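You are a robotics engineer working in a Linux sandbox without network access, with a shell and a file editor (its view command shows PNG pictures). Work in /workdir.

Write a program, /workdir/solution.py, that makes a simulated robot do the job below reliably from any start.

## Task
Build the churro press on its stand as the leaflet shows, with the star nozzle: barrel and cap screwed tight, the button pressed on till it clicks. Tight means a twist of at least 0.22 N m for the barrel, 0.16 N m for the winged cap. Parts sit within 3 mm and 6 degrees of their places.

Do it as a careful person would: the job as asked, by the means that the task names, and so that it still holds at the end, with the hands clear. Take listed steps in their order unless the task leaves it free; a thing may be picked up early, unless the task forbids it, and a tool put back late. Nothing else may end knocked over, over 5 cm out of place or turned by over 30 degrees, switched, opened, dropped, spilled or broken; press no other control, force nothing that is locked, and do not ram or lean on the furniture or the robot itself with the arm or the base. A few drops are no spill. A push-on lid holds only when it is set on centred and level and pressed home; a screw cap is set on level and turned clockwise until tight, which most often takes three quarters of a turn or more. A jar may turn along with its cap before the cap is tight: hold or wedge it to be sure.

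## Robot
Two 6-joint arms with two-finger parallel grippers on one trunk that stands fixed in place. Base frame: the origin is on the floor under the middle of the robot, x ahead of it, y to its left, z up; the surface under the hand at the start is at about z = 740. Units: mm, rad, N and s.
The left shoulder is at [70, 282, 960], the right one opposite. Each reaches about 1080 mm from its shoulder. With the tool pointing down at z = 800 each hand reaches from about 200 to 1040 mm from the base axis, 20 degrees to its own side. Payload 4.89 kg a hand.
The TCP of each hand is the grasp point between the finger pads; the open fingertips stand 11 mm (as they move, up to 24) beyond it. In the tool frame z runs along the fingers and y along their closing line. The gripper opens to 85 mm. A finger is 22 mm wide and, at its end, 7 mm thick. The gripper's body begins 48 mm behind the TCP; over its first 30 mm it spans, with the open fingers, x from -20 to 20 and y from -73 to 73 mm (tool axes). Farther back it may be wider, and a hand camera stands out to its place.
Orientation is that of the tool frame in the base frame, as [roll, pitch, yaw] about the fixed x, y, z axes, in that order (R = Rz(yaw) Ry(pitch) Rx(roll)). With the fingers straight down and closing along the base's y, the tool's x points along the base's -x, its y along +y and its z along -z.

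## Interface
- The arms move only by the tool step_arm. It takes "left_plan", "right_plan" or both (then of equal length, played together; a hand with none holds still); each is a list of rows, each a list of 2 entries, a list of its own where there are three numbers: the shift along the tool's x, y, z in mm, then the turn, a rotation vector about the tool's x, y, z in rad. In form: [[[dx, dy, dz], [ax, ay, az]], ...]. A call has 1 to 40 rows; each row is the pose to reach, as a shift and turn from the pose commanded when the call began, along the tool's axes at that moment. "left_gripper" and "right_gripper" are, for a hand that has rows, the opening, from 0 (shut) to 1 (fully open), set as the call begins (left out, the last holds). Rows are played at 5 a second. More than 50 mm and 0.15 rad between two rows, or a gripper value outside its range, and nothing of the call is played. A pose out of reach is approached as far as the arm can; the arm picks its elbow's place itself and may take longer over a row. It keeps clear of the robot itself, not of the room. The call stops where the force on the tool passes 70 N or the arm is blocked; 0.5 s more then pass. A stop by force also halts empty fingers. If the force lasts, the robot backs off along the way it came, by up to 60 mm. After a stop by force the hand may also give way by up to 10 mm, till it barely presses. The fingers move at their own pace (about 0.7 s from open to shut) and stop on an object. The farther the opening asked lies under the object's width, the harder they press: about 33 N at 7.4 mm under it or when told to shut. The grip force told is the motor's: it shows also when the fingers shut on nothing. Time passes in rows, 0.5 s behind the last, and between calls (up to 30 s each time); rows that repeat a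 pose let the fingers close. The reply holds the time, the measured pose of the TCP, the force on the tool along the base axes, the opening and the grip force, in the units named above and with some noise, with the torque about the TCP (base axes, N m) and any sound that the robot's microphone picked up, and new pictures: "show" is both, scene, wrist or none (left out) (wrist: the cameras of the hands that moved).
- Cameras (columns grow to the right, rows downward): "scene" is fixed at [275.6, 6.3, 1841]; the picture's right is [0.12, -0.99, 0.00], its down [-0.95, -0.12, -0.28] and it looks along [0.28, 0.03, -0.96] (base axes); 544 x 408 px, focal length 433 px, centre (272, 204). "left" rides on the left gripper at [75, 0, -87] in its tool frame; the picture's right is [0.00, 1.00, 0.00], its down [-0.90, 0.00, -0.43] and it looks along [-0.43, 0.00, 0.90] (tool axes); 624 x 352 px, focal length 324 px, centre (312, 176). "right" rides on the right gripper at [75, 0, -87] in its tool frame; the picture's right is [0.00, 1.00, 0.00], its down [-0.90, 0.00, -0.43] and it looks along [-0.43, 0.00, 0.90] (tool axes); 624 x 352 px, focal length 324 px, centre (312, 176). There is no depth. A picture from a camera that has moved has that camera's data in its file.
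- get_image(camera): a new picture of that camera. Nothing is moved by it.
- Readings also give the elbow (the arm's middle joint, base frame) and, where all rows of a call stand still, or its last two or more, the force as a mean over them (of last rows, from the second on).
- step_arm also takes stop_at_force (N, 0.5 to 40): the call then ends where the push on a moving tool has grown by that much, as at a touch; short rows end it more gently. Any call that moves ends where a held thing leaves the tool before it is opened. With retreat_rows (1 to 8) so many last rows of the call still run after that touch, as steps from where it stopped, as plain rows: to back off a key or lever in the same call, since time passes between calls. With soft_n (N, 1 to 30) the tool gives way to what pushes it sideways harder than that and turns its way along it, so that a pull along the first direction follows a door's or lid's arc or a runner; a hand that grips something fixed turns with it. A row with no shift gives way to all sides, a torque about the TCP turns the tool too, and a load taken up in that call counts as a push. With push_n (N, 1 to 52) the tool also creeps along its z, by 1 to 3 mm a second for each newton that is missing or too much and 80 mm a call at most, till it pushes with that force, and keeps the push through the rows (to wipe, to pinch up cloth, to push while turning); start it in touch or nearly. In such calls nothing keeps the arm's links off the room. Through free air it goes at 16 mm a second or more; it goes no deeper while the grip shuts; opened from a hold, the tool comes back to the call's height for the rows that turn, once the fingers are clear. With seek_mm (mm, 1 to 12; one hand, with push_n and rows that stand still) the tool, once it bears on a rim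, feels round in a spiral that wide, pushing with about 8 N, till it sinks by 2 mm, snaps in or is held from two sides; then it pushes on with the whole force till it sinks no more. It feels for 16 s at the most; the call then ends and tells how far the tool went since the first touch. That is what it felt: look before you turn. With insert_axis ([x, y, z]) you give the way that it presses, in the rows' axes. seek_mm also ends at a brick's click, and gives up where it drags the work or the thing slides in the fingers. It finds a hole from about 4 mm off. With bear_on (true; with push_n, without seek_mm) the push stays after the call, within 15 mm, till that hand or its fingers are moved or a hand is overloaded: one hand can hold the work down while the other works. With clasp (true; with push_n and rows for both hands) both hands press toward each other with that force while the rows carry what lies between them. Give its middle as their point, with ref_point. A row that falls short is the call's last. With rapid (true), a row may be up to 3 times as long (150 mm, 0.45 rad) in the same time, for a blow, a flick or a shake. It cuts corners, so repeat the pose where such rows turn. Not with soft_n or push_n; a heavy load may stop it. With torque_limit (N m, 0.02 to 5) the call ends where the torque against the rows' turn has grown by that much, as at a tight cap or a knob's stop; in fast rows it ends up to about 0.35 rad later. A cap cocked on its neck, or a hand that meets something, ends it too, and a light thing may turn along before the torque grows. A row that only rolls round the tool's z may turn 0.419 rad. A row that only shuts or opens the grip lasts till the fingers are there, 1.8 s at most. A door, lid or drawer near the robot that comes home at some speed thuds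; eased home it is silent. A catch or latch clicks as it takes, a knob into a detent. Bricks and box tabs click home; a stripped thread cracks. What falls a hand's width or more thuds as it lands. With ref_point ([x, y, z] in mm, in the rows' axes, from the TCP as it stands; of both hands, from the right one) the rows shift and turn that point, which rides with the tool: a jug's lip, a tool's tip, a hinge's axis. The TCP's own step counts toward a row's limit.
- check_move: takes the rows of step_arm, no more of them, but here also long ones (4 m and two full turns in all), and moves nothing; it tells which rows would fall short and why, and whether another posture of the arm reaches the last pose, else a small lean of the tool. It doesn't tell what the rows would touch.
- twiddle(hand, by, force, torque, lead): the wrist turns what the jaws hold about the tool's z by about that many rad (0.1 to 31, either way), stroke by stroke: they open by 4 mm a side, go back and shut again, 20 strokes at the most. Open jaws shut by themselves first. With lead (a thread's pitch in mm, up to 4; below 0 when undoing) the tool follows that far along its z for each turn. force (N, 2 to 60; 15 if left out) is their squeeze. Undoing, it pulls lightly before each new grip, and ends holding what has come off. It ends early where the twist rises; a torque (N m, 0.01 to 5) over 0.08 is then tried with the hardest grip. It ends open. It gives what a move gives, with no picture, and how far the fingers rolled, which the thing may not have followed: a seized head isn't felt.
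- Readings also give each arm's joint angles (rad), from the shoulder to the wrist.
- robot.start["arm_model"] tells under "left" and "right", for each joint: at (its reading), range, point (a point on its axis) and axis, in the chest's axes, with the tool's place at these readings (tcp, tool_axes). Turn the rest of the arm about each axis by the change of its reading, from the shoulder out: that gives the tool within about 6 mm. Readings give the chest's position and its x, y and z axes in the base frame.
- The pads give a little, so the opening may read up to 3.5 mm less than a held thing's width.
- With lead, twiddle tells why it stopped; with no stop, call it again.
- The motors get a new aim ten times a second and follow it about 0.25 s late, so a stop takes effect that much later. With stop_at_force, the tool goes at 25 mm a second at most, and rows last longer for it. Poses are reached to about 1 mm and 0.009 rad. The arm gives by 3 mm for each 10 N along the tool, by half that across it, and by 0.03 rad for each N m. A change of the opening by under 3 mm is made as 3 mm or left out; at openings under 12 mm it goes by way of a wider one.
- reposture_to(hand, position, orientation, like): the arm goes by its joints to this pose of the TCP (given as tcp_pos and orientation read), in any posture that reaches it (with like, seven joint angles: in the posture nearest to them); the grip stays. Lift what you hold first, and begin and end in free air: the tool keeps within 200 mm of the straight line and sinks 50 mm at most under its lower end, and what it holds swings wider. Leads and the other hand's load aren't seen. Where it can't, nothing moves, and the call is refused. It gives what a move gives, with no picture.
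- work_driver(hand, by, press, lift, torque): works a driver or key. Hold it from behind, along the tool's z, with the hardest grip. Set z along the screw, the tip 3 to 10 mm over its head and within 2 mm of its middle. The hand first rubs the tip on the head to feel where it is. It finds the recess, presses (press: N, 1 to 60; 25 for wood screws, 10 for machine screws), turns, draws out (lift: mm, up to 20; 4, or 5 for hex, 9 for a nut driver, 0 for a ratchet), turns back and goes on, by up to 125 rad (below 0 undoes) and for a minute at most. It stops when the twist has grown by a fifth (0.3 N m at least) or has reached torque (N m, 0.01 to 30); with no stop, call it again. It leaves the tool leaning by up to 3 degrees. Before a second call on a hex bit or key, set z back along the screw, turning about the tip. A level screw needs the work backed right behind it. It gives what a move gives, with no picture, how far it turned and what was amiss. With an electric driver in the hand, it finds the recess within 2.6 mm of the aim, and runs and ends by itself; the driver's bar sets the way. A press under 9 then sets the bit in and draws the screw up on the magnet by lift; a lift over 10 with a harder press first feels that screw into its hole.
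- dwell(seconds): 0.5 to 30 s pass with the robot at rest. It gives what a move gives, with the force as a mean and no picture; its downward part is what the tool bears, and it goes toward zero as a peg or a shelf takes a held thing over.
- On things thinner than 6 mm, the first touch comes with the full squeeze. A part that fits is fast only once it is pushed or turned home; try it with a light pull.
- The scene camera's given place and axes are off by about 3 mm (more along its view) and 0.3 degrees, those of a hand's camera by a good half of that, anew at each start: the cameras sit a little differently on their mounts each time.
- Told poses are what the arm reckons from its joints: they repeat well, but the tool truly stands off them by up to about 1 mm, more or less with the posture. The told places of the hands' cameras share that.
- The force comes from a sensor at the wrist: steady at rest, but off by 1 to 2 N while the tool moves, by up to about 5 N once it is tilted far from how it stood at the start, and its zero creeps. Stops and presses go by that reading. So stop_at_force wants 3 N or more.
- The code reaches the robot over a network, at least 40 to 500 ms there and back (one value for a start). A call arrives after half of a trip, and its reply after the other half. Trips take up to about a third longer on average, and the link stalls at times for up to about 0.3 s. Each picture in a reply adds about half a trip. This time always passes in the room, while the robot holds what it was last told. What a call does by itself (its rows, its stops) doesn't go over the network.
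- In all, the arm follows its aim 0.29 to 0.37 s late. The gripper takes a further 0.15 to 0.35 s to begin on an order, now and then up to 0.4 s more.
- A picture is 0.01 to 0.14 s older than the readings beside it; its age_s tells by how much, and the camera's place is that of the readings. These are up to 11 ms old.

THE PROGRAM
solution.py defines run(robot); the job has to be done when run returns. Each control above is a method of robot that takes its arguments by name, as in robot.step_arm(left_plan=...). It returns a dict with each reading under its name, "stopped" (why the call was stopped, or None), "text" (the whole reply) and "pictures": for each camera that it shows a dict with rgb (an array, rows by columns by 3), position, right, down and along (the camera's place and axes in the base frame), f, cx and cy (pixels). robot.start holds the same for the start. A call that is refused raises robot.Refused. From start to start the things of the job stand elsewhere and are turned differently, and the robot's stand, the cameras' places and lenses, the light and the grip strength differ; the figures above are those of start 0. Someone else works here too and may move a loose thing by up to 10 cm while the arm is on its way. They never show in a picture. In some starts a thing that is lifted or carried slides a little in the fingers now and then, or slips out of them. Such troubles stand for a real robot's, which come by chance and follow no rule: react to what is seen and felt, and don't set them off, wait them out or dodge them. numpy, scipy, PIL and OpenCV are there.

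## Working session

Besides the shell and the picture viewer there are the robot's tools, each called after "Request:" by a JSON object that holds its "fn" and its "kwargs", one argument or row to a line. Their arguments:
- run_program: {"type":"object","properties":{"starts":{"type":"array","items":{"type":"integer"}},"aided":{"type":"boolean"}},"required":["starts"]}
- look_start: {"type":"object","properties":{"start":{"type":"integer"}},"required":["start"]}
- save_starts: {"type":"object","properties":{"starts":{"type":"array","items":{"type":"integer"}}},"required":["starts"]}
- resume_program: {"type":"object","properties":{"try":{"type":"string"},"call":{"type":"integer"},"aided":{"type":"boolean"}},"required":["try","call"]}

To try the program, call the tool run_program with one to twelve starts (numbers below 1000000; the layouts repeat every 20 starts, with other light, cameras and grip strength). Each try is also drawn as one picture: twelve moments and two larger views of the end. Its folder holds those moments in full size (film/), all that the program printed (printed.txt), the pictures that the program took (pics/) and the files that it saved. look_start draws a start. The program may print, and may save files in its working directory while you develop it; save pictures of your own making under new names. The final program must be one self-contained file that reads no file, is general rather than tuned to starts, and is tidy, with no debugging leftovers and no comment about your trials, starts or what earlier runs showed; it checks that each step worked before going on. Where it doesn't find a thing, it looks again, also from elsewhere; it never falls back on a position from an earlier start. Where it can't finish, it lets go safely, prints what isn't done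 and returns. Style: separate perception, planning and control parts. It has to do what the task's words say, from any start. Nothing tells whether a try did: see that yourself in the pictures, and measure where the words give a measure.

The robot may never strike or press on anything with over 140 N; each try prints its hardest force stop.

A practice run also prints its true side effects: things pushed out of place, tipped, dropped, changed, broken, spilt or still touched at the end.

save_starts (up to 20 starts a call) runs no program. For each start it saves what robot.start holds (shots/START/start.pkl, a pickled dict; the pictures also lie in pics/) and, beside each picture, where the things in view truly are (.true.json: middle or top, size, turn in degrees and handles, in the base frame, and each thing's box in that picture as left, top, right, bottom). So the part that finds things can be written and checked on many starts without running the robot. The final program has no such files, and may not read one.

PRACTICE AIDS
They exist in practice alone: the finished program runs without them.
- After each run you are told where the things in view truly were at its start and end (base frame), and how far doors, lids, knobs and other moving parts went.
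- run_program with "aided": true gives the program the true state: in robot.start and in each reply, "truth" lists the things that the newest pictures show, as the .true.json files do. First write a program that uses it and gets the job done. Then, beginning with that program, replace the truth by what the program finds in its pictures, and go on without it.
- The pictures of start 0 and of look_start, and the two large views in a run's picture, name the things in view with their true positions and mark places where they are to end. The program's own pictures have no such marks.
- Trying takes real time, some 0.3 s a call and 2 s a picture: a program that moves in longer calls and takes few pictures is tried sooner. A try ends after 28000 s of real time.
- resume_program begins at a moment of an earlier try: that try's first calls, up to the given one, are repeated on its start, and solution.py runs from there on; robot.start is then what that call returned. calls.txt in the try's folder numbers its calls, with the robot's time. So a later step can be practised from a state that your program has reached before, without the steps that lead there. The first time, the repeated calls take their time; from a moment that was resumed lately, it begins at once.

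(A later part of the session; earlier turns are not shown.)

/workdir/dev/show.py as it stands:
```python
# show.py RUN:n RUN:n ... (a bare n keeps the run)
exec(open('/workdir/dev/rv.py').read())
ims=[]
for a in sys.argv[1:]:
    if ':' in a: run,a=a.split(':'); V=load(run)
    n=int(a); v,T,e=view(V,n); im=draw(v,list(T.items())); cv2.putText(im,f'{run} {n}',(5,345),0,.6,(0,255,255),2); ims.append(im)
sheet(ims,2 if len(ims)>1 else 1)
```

```bash
cd /workdir && python3 dev/st.py 027; sed -n '/== plunger/,$p' runs/027_start4/log.txt | head -70 | cut -c1-170
```

```text
027_start1 ring@p12:slid(0.2,-0.,3.8;-0.,0.,-0.1) | barrel@p30:slid(-3.8,-0.,-3.9;-0.,2.2,0.1) | handle@p52:! stopped in row 6 (right hand): the held thing left the tool   | "wooden handle: it slipped out of the fingers" | handle@p56:! stopped in row 9 (right hand): the held thing left the tool   | "wooden handle: it slipped out of the fingers" | t764 END built 9 cpu 41 
027_start2 button@p57:! stopped in row 8 (right hand): the held thing left the tool   | "button: it slipped out of the fingers" | t820 END built 9 cpu 38 
027_start3 seal@p23:! stopped in row 11 (left hand): the held thing left the tool   | "seal: it slipped out of the fingers" | "seal: no way was found to take it" | seal@p28:slid(-0.2,0.1,-1.6;0.,-0.7,0.) | plunger@p44:slid(0.4,1.,11.1;-0.1,-0.1,0.) | "plunger: no way was found for the hand" | button@p65:notfound | t801 END built 9 cpu 42 
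027_start4 ring@p13:OTHER MOVED stand [814.0, 62.0, 769.0] [814.0, 62.0, 753.0] | ring@p17:slid(0.2,-0.,4.3;-0.,0.4,-0.) | "plunger: the press isn't where it was" | plunger@p61:slid(-1.2,-0.,4.2;0.,-0.6,-0.) | "plunger: the press isn't where it was" | plunger@p65:slid(-9.,-0.,9.2;0.,-4.6,-0.1) | "plunger: the press isn't where it was" | plunger@p82:slid(-5.8,-0.1,7.;0.,-3.7,-0.) | "plunger: the press isn't where it was" | plunger@p83:slid(1.1,0.1,-2.3;-0.,2.,0.) | "Stopped, because the winged cap couldn't be put in place. Not done: winged cap, " | t1243 END built 6 cpu 85 
027_start5 barrel@p29:slid(-1.2,-0.1,-1.5;-0.,0.5,0.) | t660 END built 9 cpu 32 
027_start6 ring@p10:notfound | barrel@p30:notfound | "barrel: it doesn't lie still" | barrel@p39:notfound | "barrel: it doesn't lie still" | barrel@p48:notfound | "barrel: it doesn't lie still" | barrel@p57:notfound | "barrel: it doesn't lie still" | barrel@p66:notfound | "barrel: it doesn't lie still" | barrel@p75:notfound | "barrel: it doesn't lie still" | ... | "Stopped, because the barrel couldn't be put in place. Not done: barrel, plunger," | t1897 END built 4 cpu 231 
[196 p41 t430] == plunger
[196 p41 t430]  plan ('left', True, 'lean15', array([814.3,  62. , 780.9])) 0.1s
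[198 p42 t436]  find plunger True 0.54 err[ 0.3  0.2 -0.4] tilt0/0 0.7s
[198 p42 t436]  plan ('left', True, 'lean15', array([814.3,  62. , 780.9])) 0.1s
[200 p43 t440]  find plunger True 0.53 err[ 0.6  0.3 -0.3] tilt0/0 0.8s
[204 p43 t451]  shut 12.0 39.8
[206 p44 t453]  hand 0.48 d [ 0.  -0.4 -0. ] [-0.  0. -0.] err[ 0.7  0.5 -0.3] tilt0/0
[208 p45 t459]  hand 0.41 d [-0.1  0.3  0. ] [ 0.  -0.   0.5] err[ 0.5  0.1 -0.5] tilt0/1
[208 p45 t459]  base False 0.00 err[ 0.2  0.1 -0.1] tilt0/0 | e ring 0.00 [-0.   0.5] | barrel 0.00 [-0.2 -0.3]
[210 p46 t463]  hand 0.52 d [-0. -0. -0.] [-0.  0. -0.] err[ 0.4 -0.4 -0.5] tilt15/15
[210 p46 t463]  find stand True 0.43 err[-0.  -0.1 -0.2] tilt0/0 0.3s
plunger: the press isn't where it was
[212 p47 t468]  hand 0.42 d [ 0.   0.2 -0. ] [ 0.  -0.   0.3] err[-0.2  0.5 -0.4] tilt0/0
[212 p47 t468]  base False 0.00 err[-0.  -0.1 -0.2] tilt0/0 | e ring 0.00 [-0.   0.5] | barrel 0.00 [-0.2 -0.3]
[214 p48 t472]  hand 0.54 d [ 0.  -0.1 -0. ] [-0.   0.  -0.1] err[-0.3  0.4 -0.1] tilt15/15
[214 p48 t472]  find stand True 0.46 err[ 0.4  0.1 -0.3] tilt0/0 0.3s
plunger: the press isn't where it was
[216 p49 t476]  hand 0.43 d [ 0.   0.2 -0. ] [0.  0.  0.2] err[ 0.4  0.1 -0.2] tilt0/0
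[216 p49 t476]  base False 0.00 err[ 0.4  0.1 -0.3] tilt0/0 | e ring 0.00 [-0.   0.5] | barrel 0.00 [-0.2 -0.4]
[218 p50 t480]  hand 0.54 d [ 0.  -0.1 -0. ] [-0.   0.  -0.2] err[ 0.4 -0.4  0.3] tilt15/15
[218 p50 t480]  find stand True 0.45 err[ 0.2  0.4 -0.3] tilt0/0 0.3s
plunger: the press isn't where it was
[220 p51 t484]  hand 0.43 d [-0.   0.1 -0. ] [0.  0.  0.2] err[ 0.  -0.1 -0.4] tilt0/0
[220 p51 t484]  base False 0.00 err[ 0.2  0.4 -0.3] tilt0/0 | e ring 0.00 [-0.   0.5] | barrel 0.00 [-0.2 -0.4]
[222 p52 t489]  hand 0.53 d [ 0.  -0.1 -0. ] [-0.   0.  -0.2] err[ 0.9 -0.1  0.2] tilt15/15
[222 p52 t489]  find stand True 0.44 err[ 0.5  0.2 -0.3] tilt0/0 0.3s
plunger: the press isn't where it was
[224 p53 t495]  hand 0.50 d [ 0.   0.1 -0. ] [0.  0.  0.1] err[ 0.3 -0.2 -0.4] tilt0/0
[226 p53 t498]  touch True z740.5 [1.8 0.  0.2]
[228 p53 t502]  plan ('left', True, 'lean15', array([814.4,  61.7, 780.7])) 0.1s
[231 p54 t508]  find plunger True 0.47 err[ 0.3 -0.5 -0.4] tilt0/0 0.3s
[231 p54 t508]  plan ('left', True, 'lean15', array([814.4,  61.7, 780.7])) 0.1s
[233 p55 t512]  find plunger True 0.53 err[ 0.6 -0.6 -0.3] tilt0/0 0.5s
[237 p55 t522]  shut 12.0 40.5
[239 p56 t525]  hand 0.50 d [-0.   0.1  0. ] [ 0.  -0.   0.2] err[ 0.4 -0.4  0.2] tilt0/0
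[242 p57 t533]  hand 0.48 d [-0.2 -0.   0. ] [-0.  -0.  -0.1] err[ 0.5 -0.1 -0.1] tilt0/0
[242 p57 t533]  base False 0.00 err[ 0.5  0.2 -0.3] tilt0/0 | e ring 0.00 [-0.   0.5] | barrel 0.00 [-0.2 -0.4]
[244 p58 t537]  hand 0.52 d [-0.1 -0.1 -0. ] [-0. -0. -0.] err[ 0.5 -0.3 -0.5] tilt15/15
[244 p58 t537]  find stand True 0.45 err[ 0.8  0.1 -0.3] tilt0/0 0.3s
plunger: the press isn't where it was
[246 p59 t542]  hand 0.48 d [-0.1  0.  -0. ] [0.  0.  0.1] err[ 0.9 -0.1 -0.2] tilt0/0
[246 p59 t542]  base False 0.00 err[ 0.8  0.1 -0.3] tilt0/0 | e ring 0.00 [-0.   0.5] | barrel 0.00 [-0.2 -0.4]
[248 p60 t546]  hand 0.52 d [-0.  -0.1 -0. ] [-0.   0.  -0.1] err[ 0.8 -0.1 -0.7] tilt15/15
[248 p60 t546]  find stand True 0.46 err[ 0.4  0.  -0.5] tilt0/0 0.3s
plunger: the press isn't where it was
[250 p61 t551]  hand SLID 0.46 d [-1.2 -0.   4.2] [ 0.  -0.6 -0. ] err[ 0.7  0.3 -2. ] tilt1/2
[250 p61 t551]  base False 0.00 err[ 0.4  0.  -0.5] tilt0/0 | e ring 0.00 [-0.1  0.5] | barrel 0.00 [-0.3 -0.4]
[252 p62 t556]  hand 0.50 d [ 0.  -0.1  0. ] [-0.  -0.  -0.1] err[ 0.1  0.4 -1.4] tilt14/14
[252 p62 t556]  find stand True 0.45 err[ 0.6  0.2 -0.4] tilt0/0 0.3s
plunger: the press isn't where it was
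[254 p63 t561]  hand 0.46 d [-0.   0.1  0. ] [ 0.  -0.   0.1] err[ 1.1  0.2 -2. ] tilt0/1
[254 p63 t561]  base False 0.00 err[ 0.6  0.2 -0.4] tilt0/0 | e ring 0.00 [-0.1  0.5] | barrel 0.00 [-0.3 -0.4]
[256 p64 t566]  hand 0.50 d [ 0.  -0.1  0. ] [-0.  -0.  -0.1] err[ 0.5 -0.2 -1.8] tilt15/14
[256 p64 t566]  find stand True 0.46 err[ 0.4 -0.1 -0.5] tilt0/0 0.2s
plunger: the press isn't where it was
[258 p65 t572]  hand SLID 0.44 d [-9.  -0.   9.2] [ 0.  -4.6 -0.1] err[ 1.   0.3 -6.2] tilt5/4
[260 p65 t575]  touch False z736.1 [ 1.7  1.  -0.1]
[262 p65 t579]  plan ('left', True, 'lean15', array([814.1,  61.2, 780.5])) 0.1s
[265 p66 t584]  find plunger True 0.47 err[-0.   0.2 -0.3] tilt0/0 0.3s
[265 p66 t584]  plan ('left', True, 'lean15', array([814.1,  61.2, 780.5])) 0.1s
[267 p67 t588]  find plunger True 0.53 err[ 0.3  0.1 -0.3] tilt0/0 0.4s
[271 p67 t598]  shut 12.0 39.7
[273 p68 t601]  hand 0.52 d [0.3 0.1 0. ] [ 0.  -0.   0.5] err[ 0.1  0.2 -0.1] tilt0/0
[276 p69 t609]  hand 0.45 d [0.1 0.  0. ] [ 0. -0. -0.] err[-0.1  0.4  0. ] tilt0/1
[276 p69 t609]  base False 0.00 err[ 0.4 -0.1 -0.5] tilt0/0 | e ring 0.00 [-0.1  0.5] | barrel 0.00 [-0.3 -0.4]
[278 p70 t613]  hand 0.50 d [ 0.1 -0.1  0. ] [-0.   0.  -0.1] err[-0.3  0.6  0.1] tilt15/15
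[278 p70 t613]  find stand True 0.44 err[ 0.6 -0.  -0.5] tilt0/0 0.3s
plunger: the press isn't where it was
[280 p71 t618]  hand 0.45 d [0.  0.1 0. ] [0.  0.  0.1] err[-0.1 -0.4 -1. ] tilt0/0
[280 p71 t618]  base False 0.00 err[ 0.6 -0.  -0.5] tilt0/0 | e ring 0.00 [-0.1  0.4] | barrel 0.00 [-0.3 -0.5]
```

```bash
cd /workdir && sed -n '/== barrel/,$p' runs/027_start6/log.txt | head -24 | cut -c1-170; cat dev/rv.py; echo; sed -n '/== seal/,/== winged/p' runs/027_start3/log.txt | cut -c1-150
```

```text
[90 p28 t227] == barrel
[90 p28 t227]  plan None 0.0s
[90 p28 t227]  plan ('right', False, 'lean45', array([ 758.3, -267.3,  744. ])) 0.4s
[94 p29 t242]  find barrel True 0.35 err[ 0.5 -0.4 -0.4] tilt90/90 0.3s
[94 p29 t242]  plan None 0.0s
[94 p29 t242]  plan ('right', False, 'lean45', array([ 758.5, -267.4,  744. ])) 0.4s
[96 p30 t249]  find barrel False 0.27  0.0s
[98 p31 t255]  find barrel True 0.36 err[ 0.1 -0.6 -0.3] tilt90/90 0.3s
[98 p31 t255]  plan None 0.0s
[98 p31 t255]  plan ('right', False, 'lean45', array([ 758.1, -267.6,  744. ])) 0.4s
[100 p32 t262]  find barrel False 0.25  0.0s
[102 p33 t268]  find barrel True 0.34 err[ 0.5 -0.3 -0.1] tilt90/90 0.3s
[102 p33 t268]  plan None 0.0s
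[102 p33 t268]  plan ('right', False, 'lean45', array([ 758.5, -267.3,  744. ])) 0.4s
[104 p34 t275]  find barrel False 0.22  0.0s
[106 p35 t281]  find barrel True 0.37 err[-0.2 -0.1 -0.1] tilt89/90 0.2s
[106 p35 t281]  plan None 0.0s
[106 p35 t281]  plan ('right', False, 'lean44', array([ 757.8, -267.1,  744. ])) 0.4s
[108 p36 t287]  find barrel False 0.30  0.0s
[110 p37 t293]  find barrel True 0.37 err[-0.1 -0.2  0.1] tilt89/90 0.3s
barrel: it doesn't lie still
[110 p37 t293]  plan None 0.0s
[110 p37 t293]  plan ('right', False, 'lean44', array([ 757.9, -267.2,  744. ])) 0.4s
[112 p38 t298]  find barrel True 0.36 err[-0.2 -0.3  0.2] tilt89/90 0.3s
# replay stored views: exec this, then V=load(run); v,things,e=view(V,n)
import sys,time,glob,pickle,cv2,numpy as np
for f in sorted(glob.glob('/workdir/src/p[123]*.py')): exec(compile(open(f).read(),f,'exec'))
np.set_printoptions(precision=2,suppress=True,linewidth=170)
PARTS={p.name:p for p in (*PRESS,*BYSTANDERS,LEAFLET)}
TN={'churro press stand':STAND,'nozzle ring':RING,'star nozzle':STAR,'white seal':SEAL,'barrel':BARREL,'plunger':PLUNGER,'winged cap':CAP,'wooden handle':HANDLE,'black button':BUTTON,'seal rest':SEAL_REST,'round nozzle':ROUND_NOZZLE,'square nozzle':SQUARE_NOZZLE}
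def load(run): return pickle.load(open((glob.glob(f'/workdir/runs/{run}/views.pkl')+glob.glob(f'/workdir/runs/{run}*/views.pkl'))[0],'rb'))
def view(V,n):
    e=V[n]; pic={**e['pic'],'rgb':cv2.imdecode(e['pic']['rgb'],1)}
    things={PARTS[k]:q for k,q in e['things'].items()}
    if e['in_hand'] is not None: things[PARTS[e['part']]]=e['tool']@e['in_hand']
    return View(pic,e['mount'],e['tool'],e['gap']),things,e
def scene_of(e):
    s=Scene(); s.poses={PARTS[k]:q for k,q in e['things'].items()}; s.built=[PARTS[k] for k in e['built']]; s.table=e['table']; return s
def truth(e): return {TN[t['name']]:t for t in e['truth'] or [] if t['name'] in TN}
def draw(view,items,centre=None,size=(624,352),zoom=1,gain=130,others=()):
    im=np.clip(view.colour*gain,0,255).astype(np.uint8)[:,:,::-1].copy(); im[view.clear==0,0]=120
    c=view.project(centre) if centre is not None else view.centre
    h=size if isinstance(size,tuple) else (size,size)
    o=c-np.array(h)/2
    A=np.array([[zoom,0,-o[0]*zoom],[0,zoom,-o[1]*zoom]],float)
    out=cv2.warpAffine(im,A,(int(h[0]*zoom),int(h[1]*zoom)),flags=cv2.INTER_CUBIC)
    for part,pose in items:
        t=Trace(part,pose,view,[o_ for o_ in list(items)+list(others) if o_[0] is not part])
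        if len(t.points)<3: continue
        pts,sl,off,w=t.match(pose,1.0)
        for p,ww in zip(view.project(pts),w):
            cv2.circle(out,tuple(np.round((p-o)*zoom*16).astype(int)),int(16*(1.2 if zoom>1.5 else 0.6)),(0,255,0) if ww>0.25 else (255,0,255),-1,cv2.LINE_AA,4)
    return out[::-1,::-1].copy()
def sheet(ims,cols,out='/workdir/tmp/a.png'):
    ims=list(ims)
    while len(ims)%cols: ims.append(np.zeros_like(ims[0]))
    cv2.imwrite(out,np.vstack([np.hstack(ims[k:k+cols]) for k in range(0,len(ims),cols)]))

[65 p20 t146] == seal
[65 p20 t146]  plan ('left', True, 'lean0', array([699.5,  70.3, 789. ])) 0.1s
[68 p21 t154]  find seal True 0.47 err[-1.  -0.5  0.3] tilt0/0 0.1s
[68 p21 t154]  plan ('left', True, 'lean0', array([699.5,  70.3, 789. ])) 0.1s
[70 p22 t160]  find seal True 0.50 err[-0.4 -0.4 -0. ] tilt0/0 0.1s
[74 p22 t169]  shut 8.4 22.7
[76 p23 t171]  hand 0.28 d [-0.3 -0.4 -0. ] [ 0. -0.  0.] err[ 0.1 -0.5 -0.6] tilt0/1
[77 p23 t174]   ! stopped in row 11 (left hand): the held thing left the tool  
seal: it slipped out of the fingers
[81 p24 t183]  find seal True 0.61 err[ 1.1 -0.3 -6.2] tilt4/0 0.6s
[81 p24 t183]  plan None 0.0s
[81 p24 t183]  plan None 0.2s
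[83 p25 t187]  find seal True 0.55 err[ 0.4 -0.6 -4.5] tilt0/0 0.8s
[83 p25 t187]  plan None 0.1s
[83 p25 t187]  plan None 0.3s
seal: no way was found to take it
[83 p25 t187]  plan None 0.1s
[83 p25 t187]  plan None 0.3s
[85 p26 t192]  find seal True 0.52 err[-1.6 -0.6 -0.6] tilt0/0 0.8s
[85 p26 t192]  plan ('left', True, 'lean0', array([699.5,  70.3, 789. ])) 0.1s
[87 p27 t198]  find seal True 0.49 err[-0.5 -0.6 -0.8] tilt0/0 0.3s
[91 p27 t207]  shut 8.4 22.8
[93 p28 t210]  hand SLID 0.30 d [-0.2  0.1 -1.6] [ 0.  -0.7  0. ] err[-0.8 -0.1  0.4] tilt1/0
[95 p29 t214]  hand 0.40 d [-0.3 -0.2  0. ] [-0.  0. -0.] err[-0.5 -0.   0.2] tilt0/1
[95 p29 t214]  base True 0.53 err[-0.3  0.4 -0.1] tilt0/0 | e ring 0.68 [-0.4  0.3]
[97 p30 t217]  hand 0.41 d [-0. -0.  0.] [-0.  0. -0.] err[-0.5 -0.4  0.8] tilt0/1
[99 p30 t220]  touch True h14.8 [-0.2 -0.4  0.8]
[104 p31 t228]  seated seal True 0.62 [-0.2  0.2 -1.3] err[ 0.3 -0.1 -1.8] tilt0/0
[104 p31 t228] == barrel
[104 p31 t228]  plan None 0.0s
[104 p31 t228]  plan ('right', False, 'lean45', array([555.5, -44.9, 744. ])) 0.5s
[108 p32 t242]  find barrel True 0.45 err[-0.4  0.2 -0.5] tilt90/90 0.5s
[108 p32 t242]  plan None 0.0s
[108 p32 t242]  plan ('right', False, 'lean45', array([555.6, -44.8, 744. ])) 0.5s
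[110 p33 t249]  find barrel True 0.43 err[ 0.5 -0.4  0. ] tilt90/90 0.3s
[114 p33 t258]  shut 46.7 23.0
[116 p34 t261]  hand 0.37 d [-0.1  0.1 -0. ] [0.  0.  0.2] err[ 0.3 -0.5  1. ] tilt90/90
[118 p35 t266]  hand 0.48 d [-0.   0.1 -0. ] [0.1 0.  0.3] err[ 0.8 -0.6 -0.2] tilt0/0
[120 p35 t270]  touch True z740.7 [ 0.1 -0.8  1.1]
[122 p35 t274]  plan ('right', True, 'lean0', array([699.5,  70.7, 788.4])) 0.1s
[125 p36 t280]  find barrel True 0.45 err[-0.  -0.4 -0.5] tilt0/0 0.2s
[125 p36 t280]  plan ('right', True, 'lean0', array([699.5,  70.7, 788.4])) 0.0s
[127 p37 t285]  find barrel True 0.37 err[ 0.6 -0.6 -0.5] tilt0/0 0.3s
[131 p37 t294]  shut 46.7 23.0
[133 p38 t296]  hand 0.32 d [-0.5 -0.1 -0. ] [-0.  0. -0.] err[ 0.9 -0.1 -0.3] tilt0/0
[135 p39 t301]  hand 0.45 d [-0.  0. -0.] [-0.  0.  0.] err[ 0.8 -0.  -0.8] tilt0/0
[135 p39 t301]  base True 0.38 err[ 0.6 -0.5  0.3] tilt0/0 | e ring 0.59 [-0.5  0.7]
[137 p40 t305]  hand 0.45 d [ 0.  0. -0.] [-0.  0.  0.] err[-0.1  0.  -0.4] tilt0/0
[139 p40 t308]  touch True h7.3 [ 0.3 -0.1 -0.5]
[145 p40 t320]  screw 3.24/3.23 M 0.05 h5.6 [ 0.2 -2.1  2.2] 
[152 p40 t338]  shut 46.4 22.9
[155 p40 t349]  screw 5.76/5.76 M 0.04 h2.7 [-0.4 -0.4  3.4] 
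[162 p40 t367]  shut 46.4 22.9
[165 p40 t378]  screw 5.75/5.76 M 0.06 h-0.2 [ 0.2 -0.9  2.1] 
[172 p40 t396]  shut 46.7 23.2
[173 p40 t398]  screw 0.65/0.65 M 0.03 h-0.6 [ 0.4 -1.5  4.4] 
[175 p40 t407]  screw 0.43/0.60 M 0.04 h-0.6 [0.1 0.3 0.6] STOP
[176 p40 t408]  screw 0.00/0.01 M 0.2 h-0.6 [0.6 0.6 0.1] 
[177 p40 t409]  screw 0.02/0.01 M 0.3 h-0.6 [ 0.6  0.1 -0.1] 
[178 p40 t410]  screw 0.01/0.01 M 0.25 h-0.6 [0.8 0.7 0.1] 
[179 p40 t411]  screw 0.02/0.01 M 0.27 h-0.6 [ 0.4  0.2 -0.2] 
[180 p40 t412]  screw 0.02/0.01 M 0.26 h-0.6 [0.2 0.  0.4] 
[181 p40 t413]  screw 0.01/0.01 M 0.24 h-0.6 [-0.4 -0.1  0.3] 
[182 p40 t414]  screw 0.02/0.01 M 0.21 h-0.6 [-0.3  0.1  0.3] 
[183 p40 t415]  screw 0.02/0.01 M 0.22 h-0.6 [ 0.5 -0.1  0.2] 
[184 p40 t416]  screw 0.02/0.01 M 0.19 h-0.6 [0.4 0.5 0.5] 
[185 p40 t417]  screw 0.01/0.01 M 0.16 h-0.6 [0.4 0.4 0.1] 
[186 p40 t418]  screw 0.02/0.01 M 0.15 h-0.6 [ 0.5  0.  -0.6] 
[187 p40 t420]  screw 0.01/0.01 M 0.14 h-0.6 [ 0.  -0.4  0.1] 
[188 p40 t421]  screw 0.02/0.01 M 0.12 h-0.6 [-0.2 -0.8 -0.1] 
[189 p40 t422]  screw 0.04/0.60 M -0.01 h-1.0 [-0.3 -0.8 -0.5] STOP
[190 p40 t423]  screw 0.01/0.01 M 0.24 h-1.0 [-0.7 -1.2 -0.7] 
[191 p40 t424]  screw 0.01/0.01 M 0.38 h-1.0 [-0.5 -0.6 -0.3] 
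[192 p40 t426]  screw 0.02/0.01 M 0.42 h-1.0 [-0.3 -0.8 -0.4] 
[197 p41 t434]  seated barrel True 0.45 [ 0.  -0.8 -0.5] err[ 0.3 -0.5 -0.7] tilt0/0
[197 p41 t434] == plunger
[197 p41 t434]  plan ('right', True, 'lean0', array([700.3,  69.7, 781.3])) 0.1s
[199 p42 t440]  find plunger True 0.47 err[ 0.3 -0.6 -0.4] tilt0/0 0.7s
[199 p42 t440]  plan ('right', True, 'lean0', array([700.3,  69.7, 781.3])) 0.1s
[201 p43 t444]  find plunger True 0.53 err[ 0.7 -0.7 -0.3] tilt0/0 0.7s
[205 p43 t456]  shut 11.9 22.7
[207 p44 t458]  hand SLID 0.55 d [ 0.4  1.  11.1] [-0.1 -0.1  0. ] err[ 0.2 -0.4  1.5] tilt0/0
plunger: no way was found for the hand
plunger: no way was found for the hand
plunger: no way was found for the hand
plunger: no way was found for the hand
[209 p45 t463]  hand 0.50 d [-0.1 -0.1  0. ] [ 0. -0.  0.] err[-0.2  0.   0.8] tilt0/0
[211 p45 t466]  touch False z735.9 [ 0.2 -0.2  0.4]
[213 p45 t470]  plan ('right', True, 'lean0', array([700.3,  69.7, 781.3])) 0.1s
[216 p46 t476]  find plunger True 0.49 err[-0.8  0.1 -0.4] tilt0/0 0.4s
[216 p46 t476]  plan ('right', True, 'lean0', array([700.3,  69.7, 781.3])) 0.1s
[218 p47 t480]  find plunger True 0.51 err[-0.2 -0.5 -0.4] tilt0/0 0.4s
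[222 p47 t491]  shut 11.9 22.9
[224 p48 t493]  hand 0.48 d [ 0.   0.6 -0. ] [ 0.   0.  -0.1] err[ 0.7 -0.6 -0.5] tilt0/0
[227 p49 t501]  hand 0.39 d [ 0.3 -0.1  0. ] [ 0.  -0.  -0.1] err[-0.3 -0.8  2.1] tilt0/0
[227 p49 t501]  base True 0.38 err[-0.3 -0.1  0. ] tilt0/0 | e ring 0.52 [-0.3 -0.3] | barrel 0.32 [-0.4 -0.8]
[229 p50 t504]  hand 0.36 d [0.3 0.1 0. ] [ 0.  -0.  -0.1] err[-0.4 -0.2  2.1] tilt0/1
[234 p50 t523]  touch True h2.6 [ 1.  -0.5  0.1]
[239 p51 t532]  seated plunger True 0.37 [-0.4 -0.3  0.5] err[-0.2 -0.7  0.1] tilt1/0
[239 p51 t532] == winged cap
```

```bash
cd /workdir && python3 dev/show.py 027_start4:45 46 027_start6:30 32 027_start3:24 26
```

```text
(no output)
```

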